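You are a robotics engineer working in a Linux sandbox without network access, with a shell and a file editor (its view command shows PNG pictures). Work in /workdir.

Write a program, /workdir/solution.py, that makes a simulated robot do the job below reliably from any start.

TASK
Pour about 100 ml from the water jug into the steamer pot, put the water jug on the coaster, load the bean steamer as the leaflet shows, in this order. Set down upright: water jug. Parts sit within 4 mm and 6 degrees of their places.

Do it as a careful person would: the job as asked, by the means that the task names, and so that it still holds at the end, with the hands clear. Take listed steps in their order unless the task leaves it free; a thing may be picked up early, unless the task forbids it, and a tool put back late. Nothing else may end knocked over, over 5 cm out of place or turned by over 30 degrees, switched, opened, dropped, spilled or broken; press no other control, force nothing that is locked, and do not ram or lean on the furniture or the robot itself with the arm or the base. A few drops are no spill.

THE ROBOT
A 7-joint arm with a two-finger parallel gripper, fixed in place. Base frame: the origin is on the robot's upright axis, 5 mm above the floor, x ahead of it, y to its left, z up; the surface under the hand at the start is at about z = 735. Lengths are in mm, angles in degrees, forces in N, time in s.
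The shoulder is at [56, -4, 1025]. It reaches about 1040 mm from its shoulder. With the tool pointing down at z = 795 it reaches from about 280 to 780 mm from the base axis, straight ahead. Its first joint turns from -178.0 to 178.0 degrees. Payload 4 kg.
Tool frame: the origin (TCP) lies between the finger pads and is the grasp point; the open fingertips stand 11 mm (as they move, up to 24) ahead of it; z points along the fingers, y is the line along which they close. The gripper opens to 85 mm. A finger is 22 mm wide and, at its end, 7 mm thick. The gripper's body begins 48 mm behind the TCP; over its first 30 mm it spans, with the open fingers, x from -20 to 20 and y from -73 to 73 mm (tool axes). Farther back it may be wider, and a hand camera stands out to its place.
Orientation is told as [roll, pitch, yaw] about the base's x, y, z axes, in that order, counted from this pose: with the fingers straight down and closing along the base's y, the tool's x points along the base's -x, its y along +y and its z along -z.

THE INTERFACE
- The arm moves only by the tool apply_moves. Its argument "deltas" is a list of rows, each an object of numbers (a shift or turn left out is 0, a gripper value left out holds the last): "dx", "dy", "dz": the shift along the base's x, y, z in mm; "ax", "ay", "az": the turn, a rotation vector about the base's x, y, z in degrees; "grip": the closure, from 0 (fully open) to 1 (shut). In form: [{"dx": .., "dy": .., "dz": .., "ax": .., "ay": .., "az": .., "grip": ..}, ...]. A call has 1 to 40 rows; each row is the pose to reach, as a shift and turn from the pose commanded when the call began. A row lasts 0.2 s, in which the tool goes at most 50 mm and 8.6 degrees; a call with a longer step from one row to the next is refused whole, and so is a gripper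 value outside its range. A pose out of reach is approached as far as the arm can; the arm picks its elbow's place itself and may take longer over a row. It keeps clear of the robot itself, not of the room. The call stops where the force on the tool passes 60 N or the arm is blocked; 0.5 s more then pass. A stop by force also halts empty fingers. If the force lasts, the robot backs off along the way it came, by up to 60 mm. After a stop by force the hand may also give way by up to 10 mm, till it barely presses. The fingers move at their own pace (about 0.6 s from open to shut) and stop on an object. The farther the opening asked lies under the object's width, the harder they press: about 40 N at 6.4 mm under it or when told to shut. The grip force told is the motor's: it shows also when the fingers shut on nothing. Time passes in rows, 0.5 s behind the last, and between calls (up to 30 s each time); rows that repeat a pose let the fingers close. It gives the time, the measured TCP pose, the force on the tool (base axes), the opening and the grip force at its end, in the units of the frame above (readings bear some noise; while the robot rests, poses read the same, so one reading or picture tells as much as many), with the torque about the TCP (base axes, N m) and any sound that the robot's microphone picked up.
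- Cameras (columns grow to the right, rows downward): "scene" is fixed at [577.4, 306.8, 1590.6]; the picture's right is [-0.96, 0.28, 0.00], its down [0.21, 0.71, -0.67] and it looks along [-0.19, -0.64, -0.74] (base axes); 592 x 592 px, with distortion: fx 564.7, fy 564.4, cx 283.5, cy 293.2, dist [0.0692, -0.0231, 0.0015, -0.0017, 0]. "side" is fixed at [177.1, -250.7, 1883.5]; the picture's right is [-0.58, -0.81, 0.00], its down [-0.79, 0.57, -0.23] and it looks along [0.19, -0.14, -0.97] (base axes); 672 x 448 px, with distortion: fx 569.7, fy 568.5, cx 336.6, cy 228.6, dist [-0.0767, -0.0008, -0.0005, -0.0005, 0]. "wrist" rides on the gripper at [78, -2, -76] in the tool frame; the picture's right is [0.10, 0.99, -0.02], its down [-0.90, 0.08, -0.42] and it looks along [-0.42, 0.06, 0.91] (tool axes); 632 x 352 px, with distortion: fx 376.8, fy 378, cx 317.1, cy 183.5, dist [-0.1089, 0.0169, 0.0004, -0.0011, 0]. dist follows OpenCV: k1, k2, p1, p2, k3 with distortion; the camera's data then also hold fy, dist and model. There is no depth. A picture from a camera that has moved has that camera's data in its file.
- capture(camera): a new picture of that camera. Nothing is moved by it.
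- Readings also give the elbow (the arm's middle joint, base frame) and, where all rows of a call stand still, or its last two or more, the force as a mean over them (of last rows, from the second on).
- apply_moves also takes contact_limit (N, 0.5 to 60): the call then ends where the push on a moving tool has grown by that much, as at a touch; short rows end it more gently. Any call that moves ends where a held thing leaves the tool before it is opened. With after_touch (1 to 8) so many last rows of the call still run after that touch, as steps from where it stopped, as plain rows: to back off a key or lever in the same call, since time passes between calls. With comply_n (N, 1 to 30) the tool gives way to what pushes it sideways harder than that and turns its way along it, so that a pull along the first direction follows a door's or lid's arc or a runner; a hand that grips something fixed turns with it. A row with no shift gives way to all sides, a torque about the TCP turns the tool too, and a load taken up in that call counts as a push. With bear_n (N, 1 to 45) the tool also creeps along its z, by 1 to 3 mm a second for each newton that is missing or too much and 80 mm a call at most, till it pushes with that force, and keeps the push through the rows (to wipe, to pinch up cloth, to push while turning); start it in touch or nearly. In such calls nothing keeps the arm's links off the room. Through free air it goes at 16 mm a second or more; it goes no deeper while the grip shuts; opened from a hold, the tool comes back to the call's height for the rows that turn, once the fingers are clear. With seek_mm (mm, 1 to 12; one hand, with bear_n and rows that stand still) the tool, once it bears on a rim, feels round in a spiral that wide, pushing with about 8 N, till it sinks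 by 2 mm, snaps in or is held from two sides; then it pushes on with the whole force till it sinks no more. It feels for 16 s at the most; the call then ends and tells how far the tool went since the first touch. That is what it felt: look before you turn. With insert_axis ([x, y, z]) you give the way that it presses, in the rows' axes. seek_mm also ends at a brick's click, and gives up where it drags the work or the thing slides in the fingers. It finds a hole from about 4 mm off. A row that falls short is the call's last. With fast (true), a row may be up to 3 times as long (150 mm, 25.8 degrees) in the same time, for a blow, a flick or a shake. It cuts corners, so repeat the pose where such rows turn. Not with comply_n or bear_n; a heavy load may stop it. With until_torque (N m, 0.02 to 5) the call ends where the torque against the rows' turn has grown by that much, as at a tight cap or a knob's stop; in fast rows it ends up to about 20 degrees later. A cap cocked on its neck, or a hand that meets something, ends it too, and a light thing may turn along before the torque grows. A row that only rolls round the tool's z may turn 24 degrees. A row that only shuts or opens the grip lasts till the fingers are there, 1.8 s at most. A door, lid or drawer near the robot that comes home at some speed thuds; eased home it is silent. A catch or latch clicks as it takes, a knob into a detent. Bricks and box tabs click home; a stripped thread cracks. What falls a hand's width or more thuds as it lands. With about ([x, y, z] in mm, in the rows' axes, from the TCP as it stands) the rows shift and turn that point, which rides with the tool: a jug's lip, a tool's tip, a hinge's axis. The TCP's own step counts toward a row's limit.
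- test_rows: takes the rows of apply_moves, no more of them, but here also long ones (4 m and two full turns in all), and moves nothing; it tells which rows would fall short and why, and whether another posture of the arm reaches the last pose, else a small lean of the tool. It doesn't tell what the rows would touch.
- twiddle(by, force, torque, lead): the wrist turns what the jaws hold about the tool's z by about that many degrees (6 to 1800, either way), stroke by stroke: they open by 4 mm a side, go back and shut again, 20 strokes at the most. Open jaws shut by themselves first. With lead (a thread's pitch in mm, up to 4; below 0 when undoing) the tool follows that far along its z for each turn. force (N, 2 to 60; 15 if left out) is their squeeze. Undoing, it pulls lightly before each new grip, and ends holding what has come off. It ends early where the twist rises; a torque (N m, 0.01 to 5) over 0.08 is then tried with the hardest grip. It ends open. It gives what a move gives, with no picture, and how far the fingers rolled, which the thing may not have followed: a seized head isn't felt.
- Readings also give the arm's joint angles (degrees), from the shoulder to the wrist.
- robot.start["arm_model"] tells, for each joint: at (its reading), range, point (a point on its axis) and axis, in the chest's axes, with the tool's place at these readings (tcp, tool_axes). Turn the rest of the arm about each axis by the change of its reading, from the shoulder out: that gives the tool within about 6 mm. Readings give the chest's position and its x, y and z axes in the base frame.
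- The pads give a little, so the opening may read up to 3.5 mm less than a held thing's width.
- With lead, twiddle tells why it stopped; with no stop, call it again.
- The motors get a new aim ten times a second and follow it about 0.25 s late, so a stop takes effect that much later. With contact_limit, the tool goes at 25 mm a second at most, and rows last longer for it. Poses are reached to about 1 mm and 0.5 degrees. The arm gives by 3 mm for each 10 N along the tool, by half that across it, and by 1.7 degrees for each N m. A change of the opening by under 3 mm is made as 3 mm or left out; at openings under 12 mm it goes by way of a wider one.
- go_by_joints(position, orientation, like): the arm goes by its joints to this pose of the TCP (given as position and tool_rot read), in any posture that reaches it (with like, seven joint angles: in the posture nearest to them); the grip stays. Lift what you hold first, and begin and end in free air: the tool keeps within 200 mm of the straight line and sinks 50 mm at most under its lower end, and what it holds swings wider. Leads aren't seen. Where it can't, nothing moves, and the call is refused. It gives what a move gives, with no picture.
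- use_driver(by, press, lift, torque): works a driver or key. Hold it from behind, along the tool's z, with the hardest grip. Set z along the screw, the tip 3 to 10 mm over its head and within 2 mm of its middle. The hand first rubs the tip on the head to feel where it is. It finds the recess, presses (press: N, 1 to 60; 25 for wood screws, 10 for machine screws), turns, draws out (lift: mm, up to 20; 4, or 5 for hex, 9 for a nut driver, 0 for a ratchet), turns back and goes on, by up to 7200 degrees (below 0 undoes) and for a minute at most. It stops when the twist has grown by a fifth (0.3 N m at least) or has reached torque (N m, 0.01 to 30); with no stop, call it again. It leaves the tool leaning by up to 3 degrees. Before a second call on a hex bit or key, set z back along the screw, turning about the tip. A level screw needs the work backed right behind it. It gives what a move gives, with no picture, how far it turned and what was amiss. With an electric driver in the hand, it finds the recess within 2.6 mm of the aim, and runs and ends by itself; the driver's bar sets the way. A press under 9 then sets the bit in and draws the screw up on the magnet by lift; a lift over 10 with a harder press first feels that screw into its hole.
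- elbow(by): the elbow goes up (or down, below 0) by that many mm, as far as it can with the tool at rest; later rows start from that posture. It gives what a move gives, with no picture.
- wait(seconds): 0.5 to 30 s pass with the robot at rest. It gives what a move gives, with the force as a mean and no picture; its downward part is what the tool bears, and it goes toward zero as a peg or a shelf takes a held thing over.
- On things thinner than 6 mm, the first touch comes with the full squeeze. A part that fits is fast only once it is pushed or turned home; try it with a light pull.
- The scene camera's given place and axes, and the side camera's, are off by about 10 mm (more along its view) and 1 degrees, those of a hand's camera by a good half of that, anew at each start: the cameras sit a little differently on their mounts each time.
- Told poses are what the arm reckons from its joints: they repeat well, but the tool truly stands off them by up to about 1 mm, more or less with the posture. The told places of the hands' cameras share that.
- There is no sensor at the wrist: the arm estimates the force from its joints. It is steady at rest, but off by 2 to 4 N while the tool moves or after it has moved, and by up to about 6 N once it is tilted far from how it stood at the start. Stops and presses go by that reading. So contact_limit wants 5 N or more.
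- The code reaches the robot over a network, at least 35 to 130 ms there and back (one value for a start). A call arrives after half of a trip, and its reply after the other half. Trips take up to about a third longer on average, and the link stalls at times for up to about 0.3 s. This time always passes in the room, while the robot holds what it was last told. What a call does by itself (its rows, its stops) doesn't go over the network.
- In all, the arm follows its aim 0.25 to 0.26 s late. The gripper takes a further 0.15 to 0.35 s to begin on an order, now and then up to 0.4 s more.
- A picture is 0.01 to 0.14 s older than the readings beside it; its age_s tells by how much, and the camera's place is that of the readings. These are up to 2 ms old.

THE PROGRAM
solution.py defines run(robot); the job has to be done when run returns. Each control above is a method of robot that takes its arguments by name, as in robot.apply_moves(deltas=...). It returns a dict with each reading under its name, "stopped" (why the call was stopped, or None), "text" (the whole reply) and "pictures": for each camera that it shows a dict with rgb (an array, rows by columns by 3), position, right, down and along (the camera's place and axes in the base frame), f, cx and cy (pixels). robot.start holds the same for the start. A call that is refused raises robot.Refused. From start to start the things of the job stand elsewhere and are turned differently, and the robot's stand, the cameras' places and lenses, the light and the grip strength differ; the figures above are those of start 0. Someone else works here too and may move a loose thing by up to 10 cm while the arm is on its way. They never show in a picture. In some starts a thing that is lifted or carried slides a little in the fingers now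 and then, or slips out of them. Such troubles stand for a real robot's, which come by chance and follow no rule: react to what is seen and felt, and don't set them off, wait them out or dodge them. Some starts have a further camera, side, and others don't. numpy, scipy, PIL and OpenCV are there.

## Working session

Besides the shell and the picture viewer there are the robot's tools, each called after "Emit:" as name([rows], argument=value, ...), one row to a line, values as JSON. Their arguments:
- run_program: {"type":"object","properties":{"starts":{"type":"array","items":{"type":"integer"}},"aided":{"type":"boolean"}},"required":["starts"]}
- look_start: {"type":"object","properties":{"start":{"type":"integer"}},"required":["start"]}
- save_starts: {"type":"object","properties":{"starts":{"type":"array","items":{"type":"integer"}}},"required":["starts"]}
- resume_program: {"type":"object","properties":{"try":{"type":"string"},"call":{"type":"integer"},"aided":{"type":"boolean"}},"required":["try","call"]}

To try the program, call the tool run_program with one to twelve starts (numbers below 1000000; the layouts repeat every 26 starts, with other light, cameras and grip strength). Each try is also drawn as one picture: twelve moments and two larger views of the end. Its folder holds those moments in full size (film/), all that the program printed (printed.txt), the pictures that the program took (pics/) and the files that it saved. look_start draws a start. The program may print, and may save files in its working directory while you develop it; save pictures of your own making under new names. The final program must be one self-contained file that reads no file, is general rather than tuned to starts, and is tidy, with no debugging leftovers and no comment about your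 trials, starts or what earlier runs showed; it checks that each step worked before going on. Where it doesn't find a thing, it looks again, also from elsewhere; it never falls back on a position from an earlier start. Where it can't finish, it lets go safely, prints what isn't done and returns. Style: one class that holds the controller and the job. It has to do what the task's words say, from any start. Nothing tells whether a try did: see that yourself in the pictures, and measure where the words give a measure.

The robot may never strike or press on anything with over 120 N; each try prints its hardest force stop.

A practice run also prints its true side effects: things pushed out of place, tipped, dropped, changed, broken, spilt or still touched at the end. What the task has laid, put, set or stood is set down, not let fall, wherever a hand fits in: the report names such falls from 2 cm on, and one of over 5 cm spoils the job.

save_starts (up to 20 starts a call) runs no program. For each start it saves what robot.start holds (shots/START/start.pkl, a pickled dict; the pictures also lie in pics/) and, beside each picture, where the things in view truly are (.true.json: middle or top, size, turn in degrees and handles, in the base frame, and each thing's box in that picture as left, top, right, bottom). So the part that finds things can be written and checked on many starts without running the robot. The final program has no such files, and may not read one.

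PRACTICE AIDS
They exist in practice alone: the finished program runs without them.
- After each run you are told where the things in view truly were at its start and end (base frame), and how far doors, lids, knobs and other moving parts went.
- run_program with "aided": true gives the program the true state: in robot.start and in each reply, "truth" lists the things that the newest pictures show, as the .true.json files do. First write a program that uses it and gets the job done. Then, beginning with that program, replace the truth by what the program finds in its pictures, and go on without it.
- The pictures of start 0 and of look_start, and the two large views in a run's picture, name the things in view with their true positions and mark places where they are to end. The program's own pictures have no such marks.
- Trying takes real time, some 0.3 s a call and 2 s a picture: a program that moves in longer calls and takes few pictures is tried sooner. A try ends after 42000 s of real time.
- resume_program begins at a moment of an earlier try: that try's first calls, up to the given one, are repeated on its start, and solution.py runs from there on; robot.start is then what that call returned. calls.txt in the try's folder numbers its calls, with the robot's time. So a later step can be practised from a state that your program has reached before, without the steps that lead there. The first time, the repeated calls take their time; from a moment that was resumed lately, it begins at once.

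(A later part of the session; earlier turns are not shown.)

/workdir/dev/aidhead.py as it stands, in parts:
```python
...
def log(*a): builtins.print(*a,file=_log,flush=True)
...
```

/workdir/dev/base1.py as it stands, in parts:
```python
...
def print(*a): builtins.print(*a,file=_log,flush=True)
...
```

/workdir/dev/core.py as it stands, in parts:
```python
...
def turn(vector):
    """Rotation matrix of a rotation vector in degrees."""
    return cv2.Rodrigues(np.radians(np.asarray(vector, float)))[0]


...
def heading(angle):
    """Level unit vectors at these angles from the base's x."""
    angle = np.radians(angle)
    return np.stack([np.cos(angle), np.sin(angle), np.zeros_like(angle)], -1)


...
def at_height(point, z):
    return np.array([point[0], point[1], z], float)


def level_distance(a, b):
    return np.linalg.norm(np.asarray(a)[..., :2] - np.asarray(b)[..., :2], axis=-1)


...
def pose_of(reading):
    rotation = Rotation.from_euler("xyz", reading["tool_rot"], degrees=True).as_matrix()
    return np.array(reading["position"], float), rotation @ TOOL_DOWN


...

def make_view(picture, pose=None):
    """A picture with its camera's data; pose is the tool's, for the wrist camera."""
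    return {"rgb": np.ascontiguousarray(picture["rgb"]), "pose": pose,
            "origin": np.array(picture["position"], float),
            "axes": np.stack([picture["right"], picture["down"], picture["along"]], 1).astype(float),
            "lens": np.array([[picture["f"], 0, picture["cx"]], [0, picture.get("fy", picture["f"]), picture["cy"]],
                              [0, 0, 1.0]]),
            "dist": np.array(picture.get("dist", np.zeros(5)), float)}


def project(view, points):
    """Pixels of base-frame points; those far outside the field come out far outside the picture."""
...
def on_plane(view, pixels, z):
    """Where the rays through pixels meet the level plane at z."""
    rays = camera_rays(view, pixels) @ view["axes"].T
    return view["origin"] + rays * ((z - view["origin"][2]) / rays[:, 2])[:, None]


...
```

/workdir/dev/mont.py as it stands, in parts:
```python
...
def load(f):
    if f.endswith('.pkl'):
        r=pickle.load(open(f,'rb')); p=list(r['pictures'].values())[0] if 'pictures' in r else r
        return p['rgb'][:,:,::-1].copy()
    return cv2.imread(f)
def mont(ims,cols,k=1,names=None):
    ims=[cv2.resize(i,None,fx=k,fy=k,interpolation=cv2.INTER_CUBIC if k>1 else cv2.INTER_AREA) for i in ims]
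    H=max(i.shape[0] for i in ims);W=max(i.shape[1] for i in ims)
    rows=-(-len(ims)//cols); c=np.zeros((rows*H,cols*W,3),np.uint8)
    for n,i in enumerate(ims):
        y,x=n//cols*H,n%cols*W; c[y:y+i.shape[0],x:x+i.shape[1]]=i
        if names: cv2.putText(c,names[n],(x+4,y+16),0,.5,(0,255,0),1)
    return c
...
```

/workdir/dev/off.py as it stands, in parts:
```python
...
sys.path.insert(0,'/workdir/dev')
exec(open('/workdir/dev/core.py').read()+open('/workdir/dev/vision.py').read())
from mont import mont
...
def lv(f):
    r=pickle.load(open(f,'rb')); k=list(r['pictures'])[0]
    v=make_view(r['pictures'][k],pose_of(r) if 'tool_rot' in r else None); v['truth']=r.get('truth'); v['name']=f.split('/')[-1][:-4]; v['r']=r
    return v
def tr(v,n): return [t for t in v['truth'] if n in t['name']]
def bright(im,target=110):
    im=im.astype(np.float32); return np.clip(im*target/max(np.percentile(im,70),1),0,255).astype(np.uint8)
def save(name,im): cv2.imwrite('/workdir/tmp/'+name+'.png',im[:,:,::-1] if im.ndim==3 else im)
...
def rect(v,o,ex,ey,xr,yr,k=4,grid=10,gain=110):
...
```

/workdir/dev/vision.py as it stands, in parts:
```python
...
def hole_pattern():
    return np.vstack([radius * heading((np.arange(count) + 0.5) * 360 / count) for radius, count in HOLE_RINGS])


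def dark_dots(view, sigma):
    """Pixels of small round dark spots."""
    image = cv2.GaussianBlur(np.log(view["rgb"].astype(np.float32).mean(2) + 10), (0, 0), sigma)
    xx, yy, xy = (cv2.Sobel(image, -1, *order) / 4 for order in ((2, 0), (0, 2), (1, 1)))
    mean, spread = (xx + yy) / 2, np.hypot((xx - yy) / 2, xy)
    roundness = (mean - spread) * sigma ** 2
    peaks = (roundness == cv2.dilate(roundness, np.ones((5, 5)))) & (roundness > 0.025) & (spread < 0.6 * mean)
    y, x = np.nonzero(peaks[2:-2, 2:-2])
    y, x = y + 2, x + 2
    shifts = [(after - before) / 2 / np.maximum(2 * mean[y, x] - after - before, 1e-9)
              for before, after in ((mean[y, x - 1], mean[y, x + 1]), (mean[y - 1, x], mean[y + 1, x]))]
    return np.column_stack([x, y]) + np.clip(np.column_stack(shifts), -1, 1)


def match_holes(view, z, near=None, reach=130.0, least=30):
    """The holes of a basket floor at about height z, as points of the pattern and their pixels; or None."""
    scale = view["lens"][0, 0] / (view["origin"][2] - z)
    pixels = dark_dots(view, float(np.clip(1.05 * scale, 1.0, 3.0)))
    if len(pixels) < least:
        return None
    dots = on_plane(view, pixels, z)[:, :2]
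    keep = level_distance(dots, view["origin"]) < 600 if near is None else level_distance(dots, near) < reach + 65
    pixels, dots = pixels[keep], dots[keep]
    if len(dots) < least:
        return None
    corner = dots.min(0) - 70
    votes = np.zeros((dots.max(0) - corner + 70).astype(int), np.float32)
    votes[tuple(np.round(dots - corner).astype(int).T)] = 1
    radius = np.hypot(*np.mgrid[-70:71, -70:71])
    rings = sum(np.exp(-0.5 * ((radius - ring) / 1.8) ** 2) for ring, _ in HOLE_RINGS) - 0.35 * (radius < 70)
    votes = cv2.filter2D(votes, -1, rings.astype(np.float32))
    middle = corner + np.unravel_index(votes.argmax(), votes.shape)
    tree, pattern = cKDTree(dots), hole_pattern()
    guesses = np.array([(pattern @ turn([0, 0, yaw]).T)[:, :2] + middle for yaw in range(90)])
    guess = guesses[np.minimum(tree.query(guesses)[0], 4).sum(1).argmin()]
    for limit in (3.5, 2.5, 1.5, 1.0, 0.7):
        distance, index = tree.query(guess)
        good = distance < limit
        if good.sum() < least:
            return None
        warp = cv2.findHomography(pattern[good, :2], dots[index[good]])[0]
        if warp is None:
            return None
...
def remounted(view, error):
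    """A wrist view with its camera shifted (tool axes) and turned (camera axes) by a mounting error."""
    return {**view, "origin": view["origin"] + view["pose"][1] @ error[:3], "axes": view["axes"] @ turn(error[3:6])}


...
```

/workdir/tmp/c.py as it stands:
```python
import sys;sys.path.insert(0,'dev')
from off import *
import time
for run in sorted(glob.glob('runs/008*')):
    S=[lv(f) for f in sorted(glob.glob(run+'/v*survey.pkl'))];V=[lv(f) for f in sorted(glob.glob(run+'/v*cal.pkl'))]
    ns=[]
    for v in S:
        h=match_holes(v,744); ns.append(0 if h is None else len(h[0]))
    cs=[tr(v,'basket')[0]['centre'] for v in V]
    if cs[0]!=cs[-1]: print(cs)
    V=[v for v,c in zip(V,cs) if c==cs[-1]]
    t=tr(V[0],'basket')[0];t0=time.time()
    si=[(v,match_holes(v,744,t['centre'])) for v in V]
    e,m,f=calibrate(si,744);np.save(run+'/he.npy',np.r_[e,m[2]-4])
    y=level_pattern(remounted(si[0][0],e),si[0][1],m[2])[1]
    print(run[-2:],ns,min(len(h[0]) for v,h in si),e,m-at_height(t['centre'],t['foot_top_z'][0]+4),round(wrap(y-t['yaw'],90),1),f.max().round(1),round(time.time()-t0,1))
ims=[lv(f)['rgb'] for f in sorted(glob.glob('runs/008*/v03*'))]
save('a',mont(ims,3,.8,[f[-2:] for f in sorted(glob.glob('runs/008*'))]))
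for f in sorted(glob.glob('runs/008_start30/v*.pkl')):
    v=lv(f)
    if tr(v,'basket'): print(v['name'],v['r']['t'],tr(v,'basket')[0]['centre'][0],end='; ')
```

```bash
cd /workdir && cat dev/run2.py dev/run3.py dev/run5.py
```

```text
def run(robot):
    b=A(robot); z=b.T('pot')[0]['foot_top_z'][0]
    pot=at_height(b.C('pot'),z); t=b.T('jug')[0]; h=t['yaw']; jug=at_height(t['centre'],z)-12*heading(h)
    b.home(b.azimuth(pot))
    b.look(jug+50*UP,230,b.azimuth(jug),35,name='jug')
    R=tool_axes(h+90,60); R=turn(heading(h+90)*3.5)@R
    g=jug+64.5*heading(h)+50*UP-12*R[:,2]
    pre=g-55*R[:,2]; hov=pre+100*UP
    q=b.posture(hov,R,-1); log(q,b.posture(g,R,-1),b.posture(g,R,1))
    b.joints(hov,R,q)
    b.glide(pre,R); b.show('pre'); b.snap('pre')
    b.set_opening(20); b.snap('pre2')
    b.glide(g,R,contact_limit=8); b.show('in'); b.snap('in',what='jug')
    b.set_opening(0); b.show('shut'); b.snap('shut',what='jug'); b.snap('s','scene')
    R0=b.axes; lip=R0.T@(jug-47*heading(h)+95*UP-b.position); foot=R0.T@(jug-b.position)
    b.glide(b.position+120*UP,R,speed=60); b.show('lift'); b.snap('lift',what='jug')
    hd=b.azimuth(pot)+10; Rp=turn([0,0,hd-h-90])@R0
    L=pot+190*UP-20*heading(hd+90)
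    b.sweep(L-Rp@lip,Rp,speed=100,spin=20); b.show('over'); b.raise_elbow(); b.show('elbow'); b.snap('over',what='jug')
    def pose(a):
        Rr=turn(-a*heading(hd))@Rp
        return at_height(L,z+np.interp(a,[0,30,55,80],[190,170,125,95]))-Rr@lip,Rr
    last=0
    for a in (30,40,45,50,55,60,65,70):
        b.follow([pose(x) for x in np.linspace(last,a,int((a-last)/1.5)+1)[1:]]); b.show('tilt%d'%a); last=a
        b.snap('tilt%d'%a,what='jug')
        b.reading=robot.wait(seconds=2); b.show('wait')
    b.snap('s','scene')
    b.follow([pose(x) for x in np.linspace(last,0,20)[1:]]); b.show('back'); b.snap('back',what='jug')
    co=at_height(b.C('coaster'),z+6); hd=b.azimuth(co)+10; Rc=turn([0,0,hd-h-90])@R0; p=co-Rc@foot
    b.sweep(p+100*UP,Rc,speed=100,spin=20); b.raise_elbow(); b.show('overc'); b.snap('overc')
    b.glide(p+10*UP,Rc); b.glide(p-4*UP,Rc,speed=8,contact_limit=6); b.show('set'); b.set_opening(20); b.snap('rel',what='jug')
    b.glide(b.position-55*Rc[:,2],Rc,speed=50); b.show('out'); b.set_opening(85); b.snap('out',what='jug')
    b.glide(b.position+100*UP); b.snap('out',what='jug')
    b.home(b.azimuth(pot)); b.look(pot,260,b.azimuth(pot),name='pot',what='pot')

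def run(robot):
    b=A(robot); z=b.T('pot')[0]['foot_top_z'][0]+0.4
    pot=at_height(b.C('pot'),z); bas=at_height(b.C('basket'),z); lid=at_height(b.C('lid'),z)
    az=b.azimuth(pot)
    ap=az+wrap(b.T('pot')[0]['yaw']+90-az,180); ab=az+wrap(b.T('basket')[0]['yaw']+90-az,180)
    H=z+230
    side=135
    R=tool_axes(ab+side-90); g=bas+80.5*heading(ab+side)+55*UP
    b.travel(g+50*UP,R,H); b.set_opening(24); b.snap('pre'); b.glide(g,R,contact_limit=8); b.set_opening(0); b.show('shut'); b.snap('shut',what='basket')
    b.glide(g+110*UP,R); b.show('lift'); b.snap('lift',what='basket')
    R=tool_axes(ap+side-90); g=pot+80.5*heading(ap+side)+(55+60)*UP
    b.travel(g+25*UP,R,z+165); b.snap('over',what='basket'); b.glide(g-8*UP,R,speed=10,contact_limit=7); b.show('set'); b.snap('set',what='basket')
    b.set_opening(20); b.glide(g+80*UP,R); b.set_opening(85)
    r=b.look(pot+60*UP,220,az,name='stack',what='steamer'); t=[t for t in r['truth'] if 'basket' in t['name']][0]
    c=at_height(t['centre'],t['foot_top_z'][0]); a=az+wrap(t['yaw']+90-az,180)
    dv=sorted({tuple(t['centre']):t for t in b.T('divider')}.values(),key=lambda t:level_distance(t['centre'],pot))
    for t,aa in zip(dv,(a+90,a)):
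        y=az+wrap(t['yaw']-az,180); R=tool_axes(y); g=at_height(t['centre'],z+48+6)+18*heading(y)
        b.travel(g+50*UP,R,H); b.snap('dpre'); b.set_opening(16); b.glide(g,R,contact_limit=8); b.set_opening(0); b.show('dshut'); b.snap('dshut',what='divider')
        b.glide(g+40*UP,R,speed=40); b.show('dlift')
        R=tool_axes(aa); g=c+18*heading(aa)+(42+6)*UP
        b.travel(g+65*UP,R,H); b.snap('dover',what='divider'); b.glide(g-5*UP,R,speed=15,contact_limit=8); b.show('dset'); b.snap('dset',what='divider')
        b.set_opening(16); b.glide(g+80*UP,R); b.set_opening(85); b.snap('dout',what='divider')
    b.look(c,220,az,name='cross',what='steamer')
    bs=sorted({tuple(t['centre']):t for t in b.T('bundle')}.values(),key=lambda t:level_distance(t['centre'],b.shoulder))
    for t,k,roll in zip(bs,(45,135,-45,-135),(20,28,14,20)):
        p=np.array(t['centre']); p[2]-=0.4; za=b.azimuth(p)
        # tool leans toward the middle of the basket
        yp=min((a+k+90,a+k-90),key=lambda y:abs(wrap(y-az))); sg=1 if wrap(a+k-yp)>0 else -1
        for y in sorted((t['yaw'],t['yaw']+180),key=lambda y:abs(wrap(y-za))):
            R=tool_axes(y,0,sg*roll); g=p-18*R[:,2]
            if b.posture(g,R) is not None and b.posture(g+100*UP,R) is not None: break
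        else: log('skip'); continue
        b.travel(g+60*UP,R,z+190); b.snap('bpre'); b.set_opening(40); b.glide(g+3*UP,R,contact_limit=6); b.show('bin'); b.set_opening(30); b.glide(g,R,speed=10,contact_limit=6); b.show('bin2'); b.set_opening(19); b.show('bshut'); b.snap('bshut')
        b.glide(g+40*UP,R,speed=40); b.show('blift')
        R=tool_axes(yp,0,sg*roll); g=c+47.5*heading(a+k)+13.5*UP-18*R[:,2]; log('goal',c+47.5*heading(a+k)+13.5*UP,yp)
        b.travel(g+60*UP,R,z+190); b.snap('bover',what='bundle'); b.glide(g-2*UP,R,speed=15,contact_limit=6); b.show('bset'); log(b.position-g); b.snap('bset',what='bundle')
        b.set_opening(30); b.show('bopen'); b.glide(g+70*UP,R,speed=40); b.set_opening(85); b.snap('bout',what='bundle')
    b.look(c,220,az,name='beans',what='e')
    R=tool_axes(b.azimuth(lid)); g=lid+60*UP
    b.travel(g+60*UP,R,H); b.snap('lpre'); b.set_opening(55); b.glide(g,R,contact_limit=8); b.set_opening(0); b.show('lshut'); b.snap('lshut',what='lid')
    R=tool_axes(az); g=c+(60+52)*UP
    b.travel(g+30*UP,R,H); b.snap('lover',what='lid'); b.glide(g-8*UP,R,speed=10,contact_limit=7); b.show('lset'); b.set_opening(60); b.glide(g+80*UP,R)
    b.look(c,260,az,name='end',what='steamer')

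def run(robot):
    b=A(robot); z=b.T('pot')[0]['foot_top_z'][0]
    sc=make_view(robot.start['pictures']['scene']); aim=on_plane(sc,[sc['lens'][:2,2]],740)[0]; az=b.azimuth(aim)
    b.home(az)
    for da,r,p in ((27,600,28),(0,520,20),(0,690,32),(-27,690,36),(-30,520,20)):
        R=tool_axes(az+da,p); cam=at_height(b.shoulder+r*heading(az+da),1200)
        b.travel(cam-R@b.cp,R,1000); b.truth=b.snap('survey')['truth']+b.truth
    bas=at_height(b.C('basket'),z+4); a=b.azimuth(bas)
    for dy,p,ro,off,d in ((0,25,0,0,270),(0,25,27,-80,270),(80,5,-8,70,290),(80,48,-10,0,270),(0,25,-27,80,270),(-80,5,8,-70,290),(-80,48,10,0,270)):
        R=tool_axes(a+dy,p,ro); cam=bas-R@b.cR@[off,-10,d]; log(b.posture(cam-R@b.cp,R))
        b.travel(cam-R@b.cp,R,900); b.snap('cal'); b.show('cal')
    lid,pot,jug,co=b.C('lid'),b.C('pot'),b.C('jug'),b.C('coaster')
    b.look(lid,270,b.azimuth(lid),name='lid')
    b.look(pot,330,b.azimuth(pot),name='pot')
    dv=np.mean([t['centre'] for t in b.T('divider')],0)
    b.look(dv,270,b.azimuth(dv),name='div')
    b.look(dv,270,b.azimuth(dv),25,-25,name='div')
    b.look(co,280,b.azimuth(co),name='coaster')
    r=b.look(jug,260,b.azimuth(jug),30,name='jug'); b.show('jug')
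    r=b.look(jug,250,b.azimuth(jug),52,name='jug'); b.show('jug')
    t=[t for t in r['truth'] if 'jug' in t['name']][0]; h=t['yaw']; jug=at_height(t['centre'],z)-12*heading(h)
    R=tool_axes(h+90,66); R=turn(heading(h+90)*3.5)@R
    g=jug+64.5*heading(h)+50*UP-15*R[:,2]
    pre=g-70*R[:,2]; hov=pre+100*UP
    q=b.posture(hov,R,-1); log(q,b.posture(g,R,-1),b.posture(g,R,1))
    if q is None: q=b.posture(hov,R,1)
    b.joints(hov,R,q); b.glide(pre,R); b.show('pre'); b.snap('jugpre')
```

```bash
cd /workdir && cat dev/mont.py && cat > tmp/d.py <<'E'
import sys;sys.path.insert(0,'dev')
from off import *
run='runs/008_start26'
V=[lv(f) for f in sorted(glob.glob(run+'/v*cal.pkl'))]
t=tr(V[0],'basket')[0];print(t)
ims=[]
for v in V:
    scale = v["lens"][0, 0] / (v["origin"][2] - 744)
    px=dark_dots(v, float(np.clip(1.05 * scale, 1.0, 3.0)))
    h=match_holes(v,744,t['centre']);print(len(px),scale,None if h is None else len(h[0]))
    im=v['rgb'].copy()
    for p in px: cv2.circle(im,tuple(np.round(p).astype(int)),1,(255,0,0),-1)
    ims.append(im)
save('a',mont(ims[:6],2,1))
E
python3 tmp/d.py
```

```text
import sys,pickle,cv2,numpy as np,glob
def load(f):
    if f.endswith('.pkl'):
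        r=pickle.load(open(f,'rb')); p=list(r['pictures'].values())[0] if 'pictures' in r else r
        return p['rgb'][:,:,::-1].copy()
    return cv2.imread(f)
def mont(ims,cols,k=1,names=None):
    ims=[cv2.resize(i,None,fx=k,fy=k,interpolation=cv2.INTER_CUBIC if k>1 else cv2.INTER_AREA) for i in ims]
    H=max(i.shape[0] for i in ims);W=max(i.shape[1] for i in ims)
    rows=-(-len(ims)//cols); c=np.zeros((rows*H,cols*W,3),np.uint8)
    for n,i in enumerate(ims):
        y,x=n//cols*H,n%cols*W; c[y:y+i.shape[0],x:x+i.shape[1]]=i
        if names: cv2.putText(c,names[n],(x+4,y+16),0,.5,(0,255,0),1)
    return c
if __name__=='__main__':
    out,cols,k=sys.argv[1],int(sys.argv[2]),float(sys.argv[3]); fs=sys.argv[4:]
    cv2.imwrite(out,mont([load(f) for f in fs],cols,k,[f.split('/')[-1][:-4] for f in fs]))
{'name': 'steamer basket', 'centre': [591.0, -297.0, 765.0], 'size': [164.0, 240.0, 60.0], 'yaw': -108.0, 'tilt': 0, 'foot_top_z': [735.0, 795.0]}
405 1.1546040166729823 None
281 1.4863414634146341 74
376 1.2129777070063692 89
439 1.2401302401302399 None
295 1.4454459203036056 80
347 1.2251708886208281 88
429 1.2482589102826709 None
```

View /workdir/tmp/a.png

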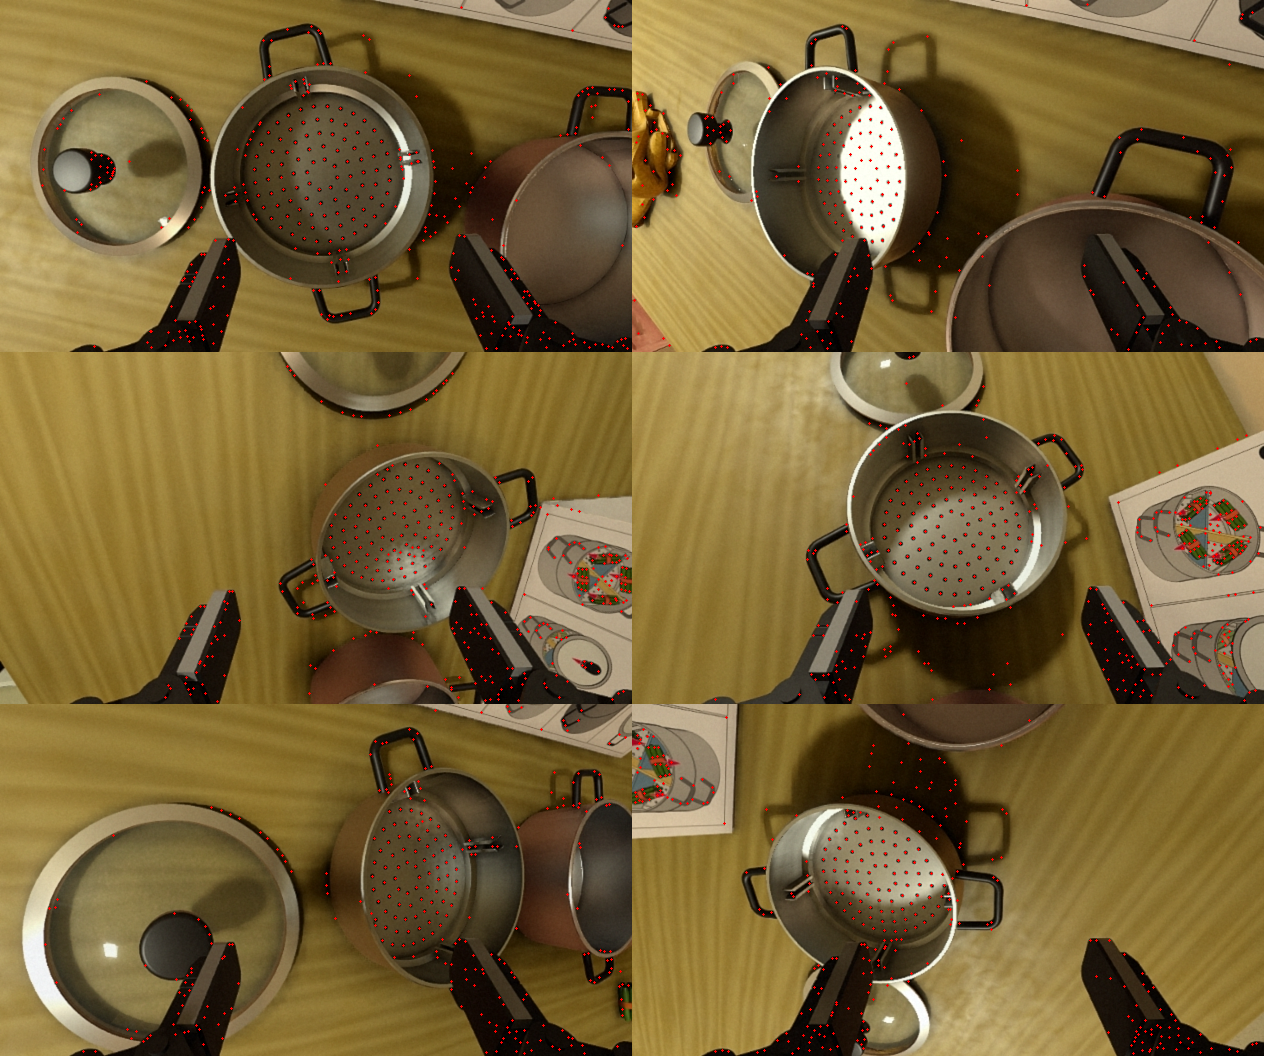

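```bash
cd /workdir && python3 - <<'E'
s=open('dev/vision.py').read()
s=s.replace('''mean(2) + 10), (0, 0), sigma)''','''mean(2) + 20), (0, 0), sigma)''').replace("(roundness > 0.025)","(roundness > 0.02)")
s=s.replace('''    pixels, dots = pixels[keep], dots[keep]
''','''    keep &= cKDTree(dots).query(dots, 2)[0][:, 1] > 7
    pixels, dots = pixels[keep], dots[keep]
''')
s=s.replace('''    middle = corner + np.unravel_index(votes.argmax(), votes.shape)
    tree, pattern = cKDTree(dots), hole_pattern()
    guesses = np.array([(pattern @ turn([0, 0, yaw]).T)[:, :2] + middle for yaw in range(90)])
''','''    peaks = np.argwhere(votes == cv2.dilate(votes, np.ones((9, 9))))
    middles = corner + peaks[np.argsort(-votes[tuple(peaks.T)])[:4]]
    tree, pattern = cKDTree(dots), hole_pattern()
    guesses = np.array([(pattern @ turn([0, 0, yaw]).T)[:, :2] + middle for yaw in range(90) for middle in middles])
''')
open('dev/vision.py','w').write(s)
E
python3 tmp/c.py
```

```text
15 [96, 78, 60, 0, 0] 73 [ 4.81  0.85  0.92 -0.18  0.34  0.15] [-0.31 -0.61 -1.33] -0.0 2.8 0.3Traceback (most recent call last):
  File "/workdir/tmp/c.py", line 14, in <module>
    e,m,f=calibrate(si,744);np.save(run+'/he.npy',np.r_[e,m[2]-4])
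          ~~~~~~~~~^^^^^^^^
  File "<string>", line 194, in calibrate
TypeError: 'NoneType' object is not subscriptable
```

View /workdir/tmp/a.png

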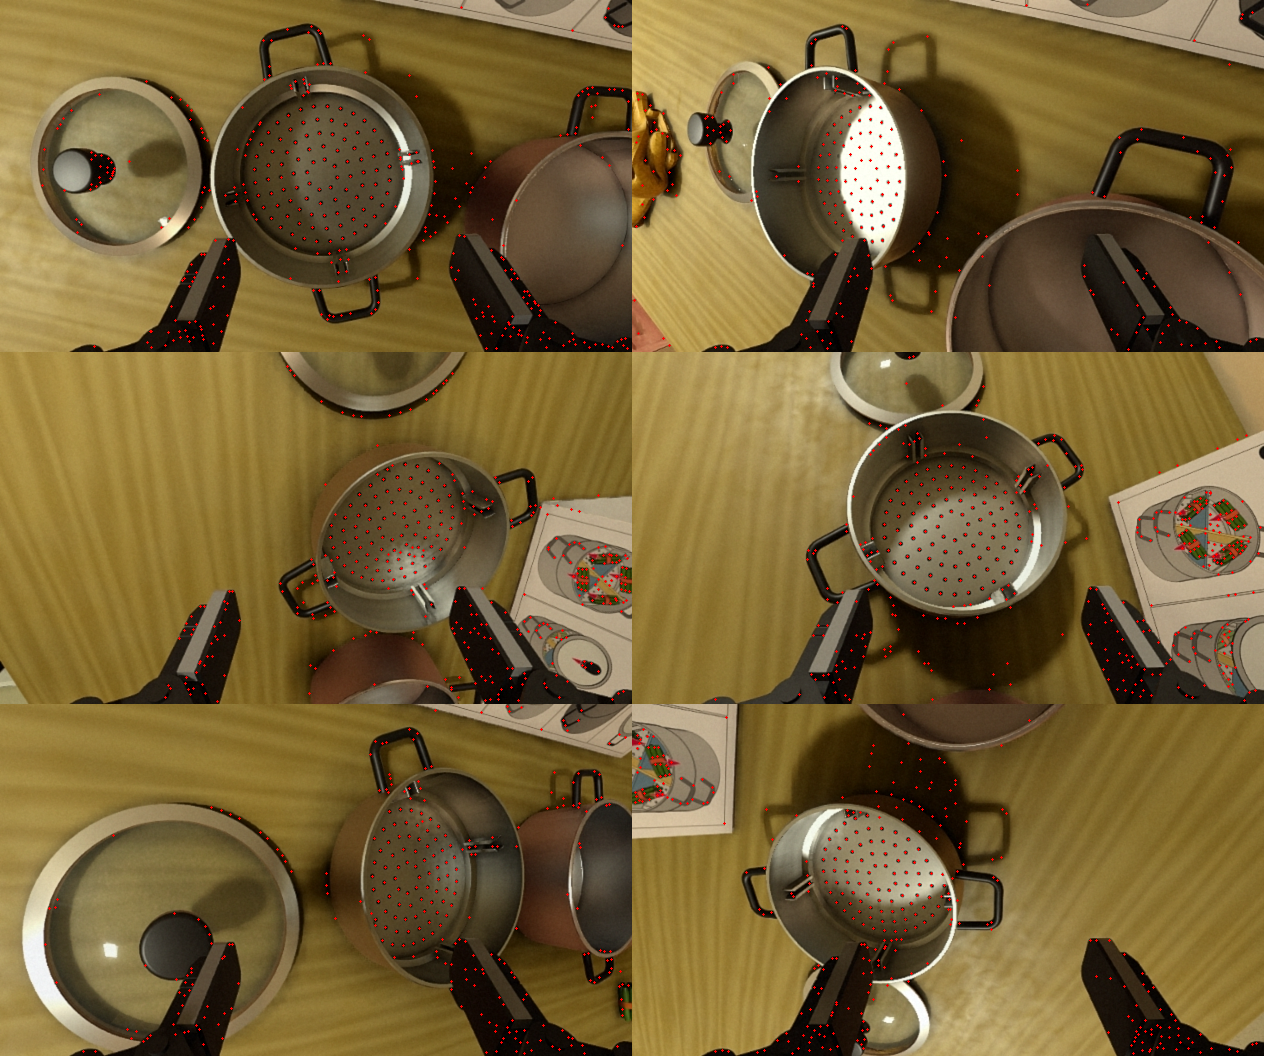

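```bash
cd /workdir && cat > tmp/d.py <<'E'
import sys;sys.path.insert(0,'dev')
from off import *
for run in sorted(glob.glob('runs/008*')):
  V=[lv(f) for f in sorted(glob.glob(run+'/v*cal.pkl'))]
  out=[]
  for v in V:
    t=tr(v,'basket')[0]
    h=match_holes(v,744,t['centre']);h2=match_holes(v,t['foot_top_z'][0]+4,t['centre'])
    out.append((None if h is None else len(h[0]),None if h2 is None else len(h2[0])))
  v=V[0];t=tr(v,'basket')[0]
  d=on_plane(v,dark_dots(v,1.2),t['foot_top_z'][0]+4);d=d[level_distance(d,t['centre'])<68]
  r=np.sort(level_distance(d,d.mean(0)))
  print(run[-2:],t['size'],out,len(r))
  if run[-2:] in('26',): print(r.round(0))
E
python3 tmp/d.py
```

```text
15 [164.0, 240.0, 60.0] [(96, 96), (73, 74), (81, 81), (95, 95), (77, 77), (93, 94), (95, 95)] 97
26 [164.0, 240.0, 60.0] [(96, 96), (73, 73), (83, 84), (None, 96), (77, 77), (86, 86), (None, 94)] 97
[ 8.  9. 12. 13. 16. 17. 19. 19. 20. 20. 21. 22. 24. 25. 27. 28. 29. 30. 31. 31. 31. 31. 32. 32. 33. 33. 34. 35. 36. 37. 38. 38. 40. 40. 41. 41. 42. 42. 42.
 43. 43. 43. 43. 43. 44. 44. 45. 45. 46. 47. 48. 48. 49. 50. 51. 51. 52. 53. 53. 53. 54. 54. 54. 54. 54. 54. 54. 55. 55. 55. 55. 56. 56. 57. 57. 58. 58. 59.
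 59. 60. 61. 61. 62. 62. 63. 63. 64. 64. 64. 65. 65. 65. 66. 66. 66. 67. 68.]
27 [164.0, 240.0, 60.0] [(None, 91), (61, 62), (93, 93), (None, 94), (None, 85), (88, 88), (None, 93)] 109
28 [164.0, 240.0, 60.0] [(96, 96), (75, 74), (86, 86), (96, 96), (77, 77), (87, 87), (94, 93)] 98
30 [164.0, 240.0, 60.0] [(96, 96), (67, 67), (91, 91), (92, 92), (82, 82), (91, 92), (93, 93)] 97
31 [164.0, 240.0, 60.0] [(96, 96), (67, 68), (92, 92), (94, 94), (80, 80), (91, 91), (93, 93)] 96
32 [164.0, 240.0, 60.0] [(96, 96), (None, 66), (92, 93), (94, 94), (79, 79), (87, 87), (None, 96)] 91
33 [164.0, 240.0, 60.0] [(96, 96), (71, 71), (91, 91), (94, 94), (77, 77), (95, 95), (91, 91)] 97
34 [164.0, 240.0, 60.0] [(96, 96), (73, 75), (94, 93), (94, 94), (76, 76), (93, 93), (None, 94)] 99
35 [164.0, 240.0, 60.0] [(96, 96), (80, 80), (85, 85), (93, 93), (68, 68), (94, 94), (88, 88)] 96
36 [164.0, 240.0, 60.0] [(96, 96), (76, 76), (89, 89), (93, 93), (80, 80), (90, 90), (93, 93)] 96
37 [164.0, 240.0, 60.0] [(95, 95), (72, 72), (91, 91), (93, 93), (74, 74), (92, 92), (91, 91)] 97
```

```bash
cd /workdir && python3 - <<'E'
s=open('dev/vision.py').read()
a=s.index('    votes = np.zeros((dots.max(0)');b=s.index('    guess = guesses[')
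s=s[:a]+'''    marks = np.zeros((dots.max(0) - corner + 70).astype(int), np.float32)
    marks[tuple(np.round(dots - corner).astype(int).T)] = 1
    tree, pattern, guesses = cKDTree(dots), hole_pattern(), []
    turned = np.array([(pattern @ turn([0, 0, yaw]).T)[:, :2] for yaw in np.arange(0, 90, 1.5)])
    for size in (0.94, 0.97, 1.0, 1.03, 1.06):
        radius = np.hypot(*np.mgrid[-75:76, -75:76]) / size
        rings = sum(np.exp(-0.5 * ((radius - ring) / 1.8) ** 2) for ring, _ in HOLE_RINGS) - 0.35 * (radius < 70)
        votes = cv2.filter2D(marks, -1, rings.astype(np.float32))
        peaks = np.argwhere(votes == cv2.dilate(votes, np.ones((9, 9))))
        guesses += [size * turned + corner + peak for peak in peaks[np.argsort(-votes[tuple(peaks.T)])[:2]]]
    guesses = np.concatenate(guesses)
'''+s[b:]
open('dev/vision.py','w').write(s)
E
python3 tmp/c.py
```

```text
15 [96, 78, 60, 0, 0] 73 [ 4.81  0.85  0.92 -0.18  0.34  0.15] [-0.31 -0.61 -1.33] -0.0 2.8 0.5
26 [96, 87, 49, 0, 55] 73 [ 9.97  0.32 -4.29  0.43  0.06 -0.09] [ 0.3  -0.25 -0.28] -0.0 2.1 0.5
27 [96, 86, 0, 0, 55] 61 [ 0.55  7.02 -5.36  0.72 -0.17 -0.04] [-0.81 -0.66 -0.25] -0.1 2.7 0.5
28 [96, 81, 55, 0, 0] 75 [ 4.94 -2.15 -6.3   0.04 -0.15  0.32] [0.18 0.32 0.2 ] 0.1 1.4 0.5
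[[636.0, 153.0, 768.0], [636.0, 153.0, 768.0], [636.0, 153.0, 768.0], [636.0, 153.0, 768.0], [588.0, 155.0, 768.0], [544.0, 156.0, 768.0], [544.0, 156.0, 768.0]]
30 [96, 80, 0, 0, 0] 91 [-2.73  0.01 -0.71 -0.63  0.57  0.22] [0.67 0.74 0.3 ] -0.3 0.7 0.1
31 [96, 85, 0, 0, 31] 67 [-2.23  1.29  0.69  0.21  0.02  0.08] [-0.04  0.86 -0.4 ] 0.4 2.0 0.5
32 [96, 84, 0, 0, 0] 67 [-6.5   6.14  5.77 -0.33  0.48  0.1 ] [ 0.23  0.15 -0.1 ] -0.2 1.2 0.5
33 [96, 85, 0, 0, 0] 71 [ 5.41  4.25  1.35 -0.61  0.21 -0.6 ] [ 0.22 -0.39 -0.62] -0.4 0.8 0.5
34 [96, 94, 94, 0, 0] 73 [ 8.01 -3.06  1.58 -0.24  0.24 -0.18] [-0.11  0.4  -1.08] 0.5 2.4 0.5
35 [96, 88, 0, 0, 0] 68 [-1.8   1.06  2.07  0.28  0.53 -0.2 ] [ 0.93 -0.59  0.28] 0.4 1.7 0.5
36 [95, 93, 80, 0, 0] 76 [-0.53 -0.76  0.17 -0.03 -0.19 -0.14] [-0.36  0.41 -0.19] 0.4 0.9 0.5
37 [94, 91, 79, 0, 52] 72 [ 3.66  1.09 -2.18 -0.25  0.05 -0.38] [ 0.74 -0.26  0.44] -0.4 0.9 0.5
v00_survey 11.9 636.0; v01_survey 14.4 636.0; v02_survey 17.4 636.0; v03_survey 20.0 636.0; v04_survey 22.3 636.0; v05_cal 26.3 636.0; v06_cal 31.5 636.0; v07_cal 36.3 636.0; v08_cal 41.1 636.0; v09_cal 49.1 588.0; v10_cal 54.4 544.0; v11_cal 58.1 544.0; v12_lid 65.5 544.0; v13_pot 70.4 544.0; v14_div 74.2 544.0; v15_div 76.8 544.0; v16_coaster 80.3 544.0; v17_jug 83.6 544.0; v18_jug 88.7 544.0; v19_jugpre 102.7 544.0; 
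```

View /workdir/tmp/a.png

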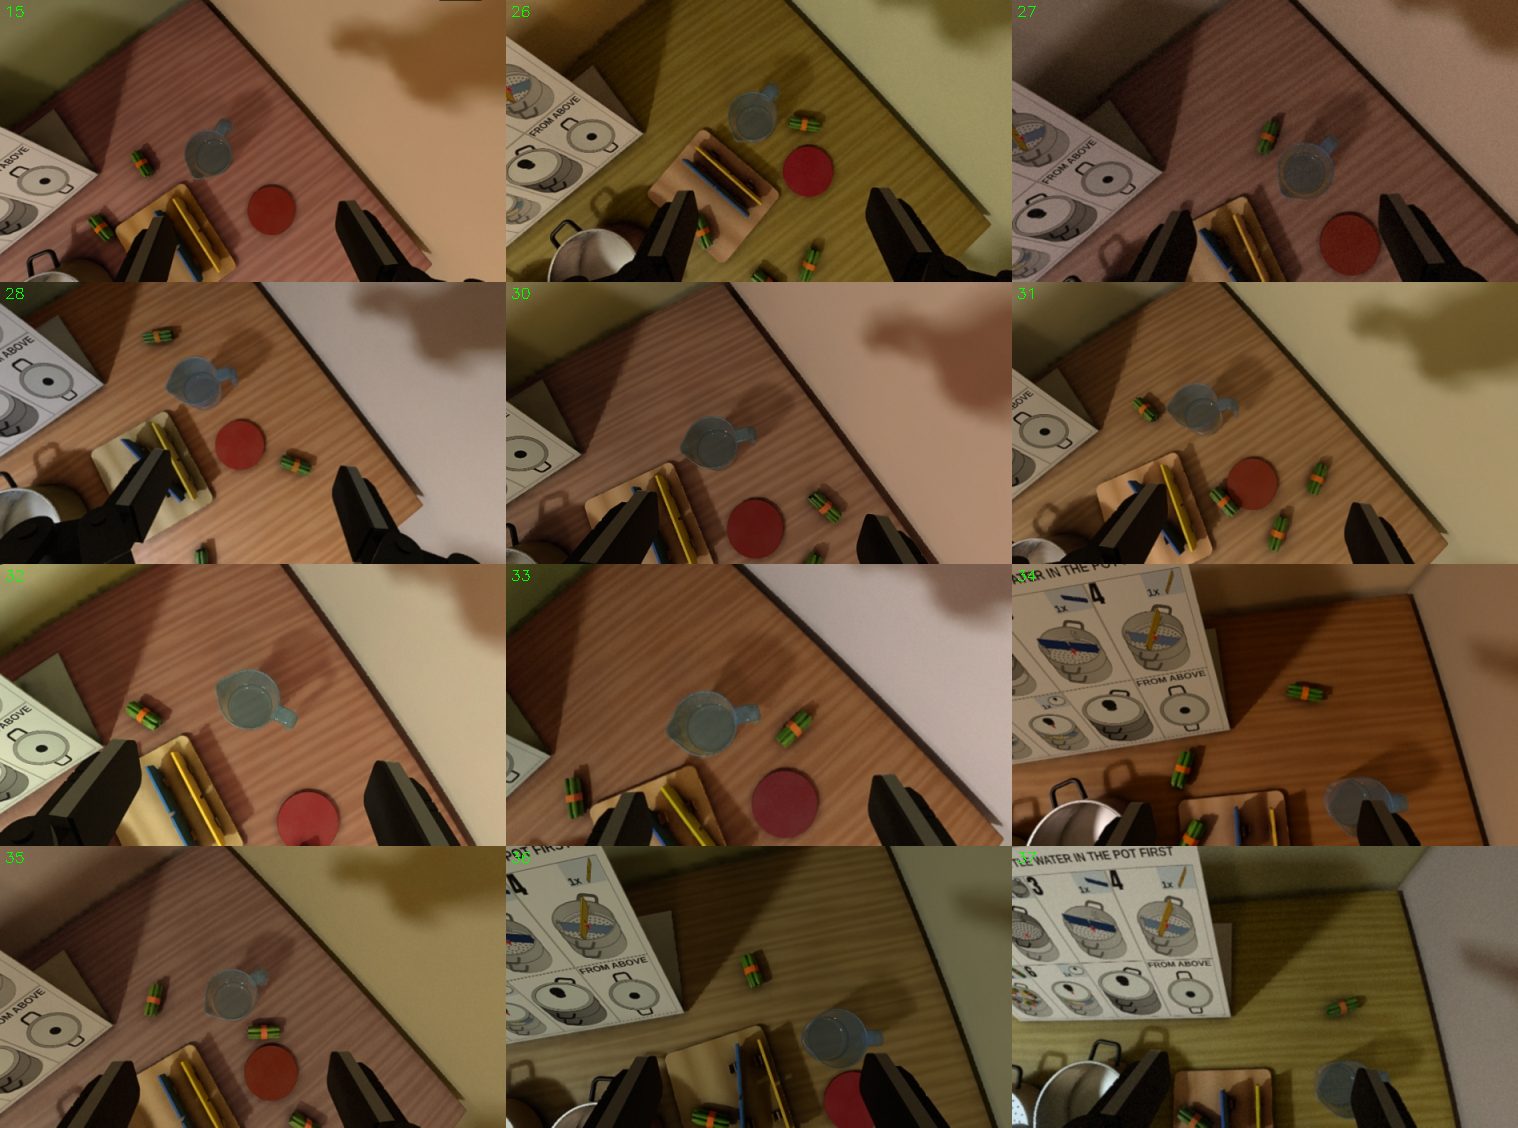

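```bash
cd /workdir && cat >> dev/off.py <<'E'
RUNS=sorted(glob.glob('/workdir/runs/008*'))
def views(run,pat):
    he=np.load(run+'/he.npy')
    return [remounted(lv(f),he) for f in sorted(glob.glob(run+'/v'+pat+'.pkl'))],he[6]
X,Y=np.array([1.,0,0]),np.array([0,1.,0])
E
cat > tmp/d.py <<'E'
import sys;sys.path.insert(0,'dev')
from off import *
a=[];b=[]
for run in RUNS:
    (v,),z=views(run,'13*');t=tr(v,'pot')[0]
    a.append(rect(v,at_height(t['centre'],z+70),heading(t['yaw']),heading(t['yaw']+90),(-100,100),(-130,130),1.25,0))
    (v,),z=views(run,'12*');t=tr(v,'lid')[0]
    b.append(rect(v,at_height(t['centre'],z+10),X,Y,(-100,100),(-100,100),1.25,0))
print(t)
save('a',np.vstack([mont(a,6),mont(b,6)]))
E
python3 tmp/d.py
```

```text
{'name': 'steamer lid', 'centre': [708.0, 524.0, 769.0], 'size': [166.0, 166.0, 56.0], 'yaw': -113.0, 'tilt': 0, 'foot_top_z': [740.0, 797.0], 'handles': [[708.0, 524.0, 790.0]]}
```

View /workdir/tmp/a.png

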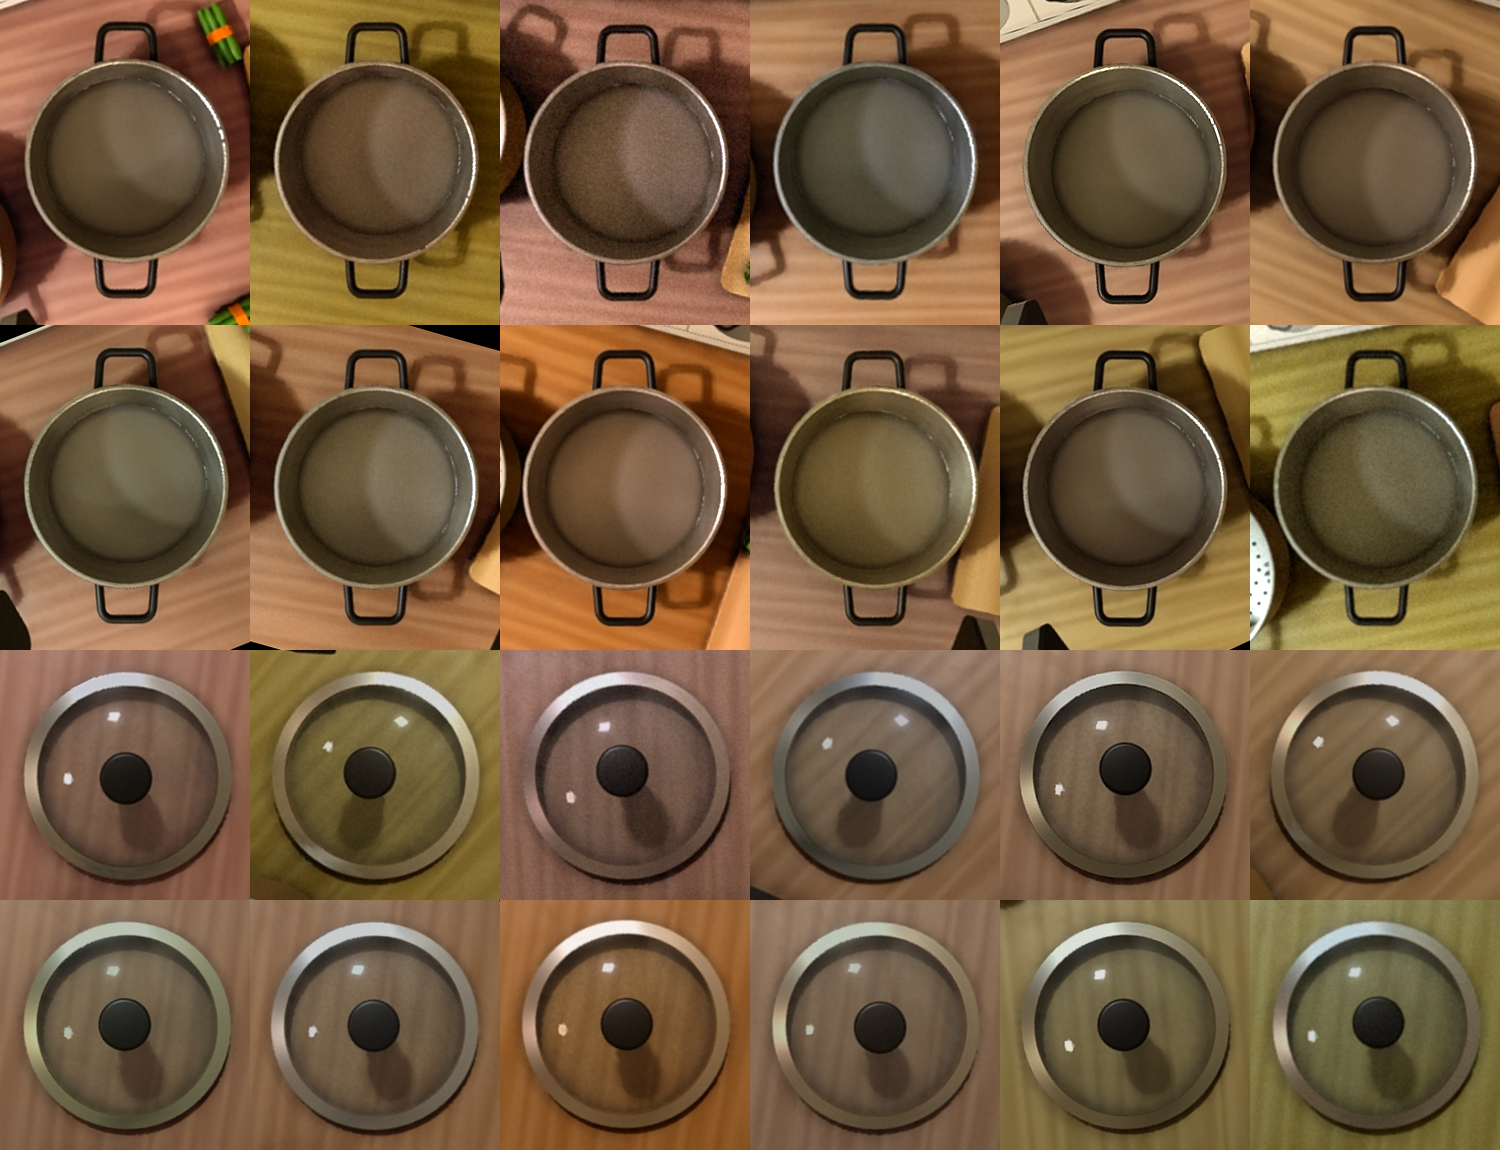

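```bash
cd /workdir && python3 - <<'E'
s=open('dev/core.py').read()
s=s.replace('''def make_view(picture, pose=None):
    """A picture with its camera's data; pose is the tool's, for the wrist camera."""
    return {"rgb": np.ascontiguousarray(picture["rgb"]), "pose": pose,
''','''def make_view(picture, pose=None, opening=85.0):
    """A picture with its camera's data; pose and opening are the hand's, for the wrist camera."""
    rgb = np.ascontiguousarray(picture["rgb"])
    return {"rgb": rgb, "tone": np.log(cv2.GaussianBlur(rgb.astype(np.float32), (0, 0), 0.6) + 12),
            "pose": pose, "opening": opening,
''')
open('dev/core.py','w').write(s)
s=open('dev/off.py').read()
s=s.replace("pose_of(r) if 'tool_rot' in r else None)","pose_of(r) if 'tool_rot' in r and k=='wrist' else None,r.get('grip_width',85))")
s=s.replace("open('/workdir/dev/vision.py').read())","open('/workdir/dev/vision.py').read()+open('/workdir/dev/things.py').read())")
open('dev/off.py','w').write(s)
E
cat > dev/things.py <<'E'


# ---------------------------------------------------------------- outlines

def clear_of_hand(view):
    """Picture of ones, with zeros at the border and where the fingers are."""
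    if "clear" not in view:
        clear = np.zeros(view["rgb"].shape[:2], np.float32)
        clear[2:-2, 2:-2] = 1
        if view["pose"] is not None:
            position, axes = view["pose"]
            half, tip = view["opening"] / 2, np.interp(view["opening"], [28, 60, 85], [25, 21, 14])
            finger = [(13, half - 2, tip), (13, half + 11, tip), (14, half - 2, tip - 40), (17, half + 30, tip - 45)]
            link = finger[2:] + [(21, 8, -55), (21, 25 + half, -62)]
            for side in (1, -1):
                for part in (finger, link):
                    corners = np.array([(sign * x, side * y, z) for x, y, z in part for sign in (1, -1)])
                    pixels = project(view, position + corners @ axes.T).astype(np.int32)
                    cv2.fillConvexPoly(clear, cv2.convexHull(pixels), 0)
        view["clear"] = clear
    return view["clear"]
E
cat > tmp/d.py <<'E'
import sys;sys.path.insert(0,'dev')
from off import *
a=[]
vs=[views(run,'12*')[0][0] for run in RUNS[:6]]
he=np.load('runs/004_start29/he.npy')
vs+=[remounted(lv(glob.glob('runs/006_start29/v*'+n+'.pkl')[0]),he) for n in ('dover','bover','_lift')]
for v in vs:
    im=bright(v['rgb'],160);c=clear_of_hand(v).astype(np.uint8);im[c!=cv2.erode(c,np.ones((3,3)))]=(0,255,0);a.append(im)
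save('a',mont(a,3,.8))
E
python3 tmp/d.py
```

```text
(no output)
```

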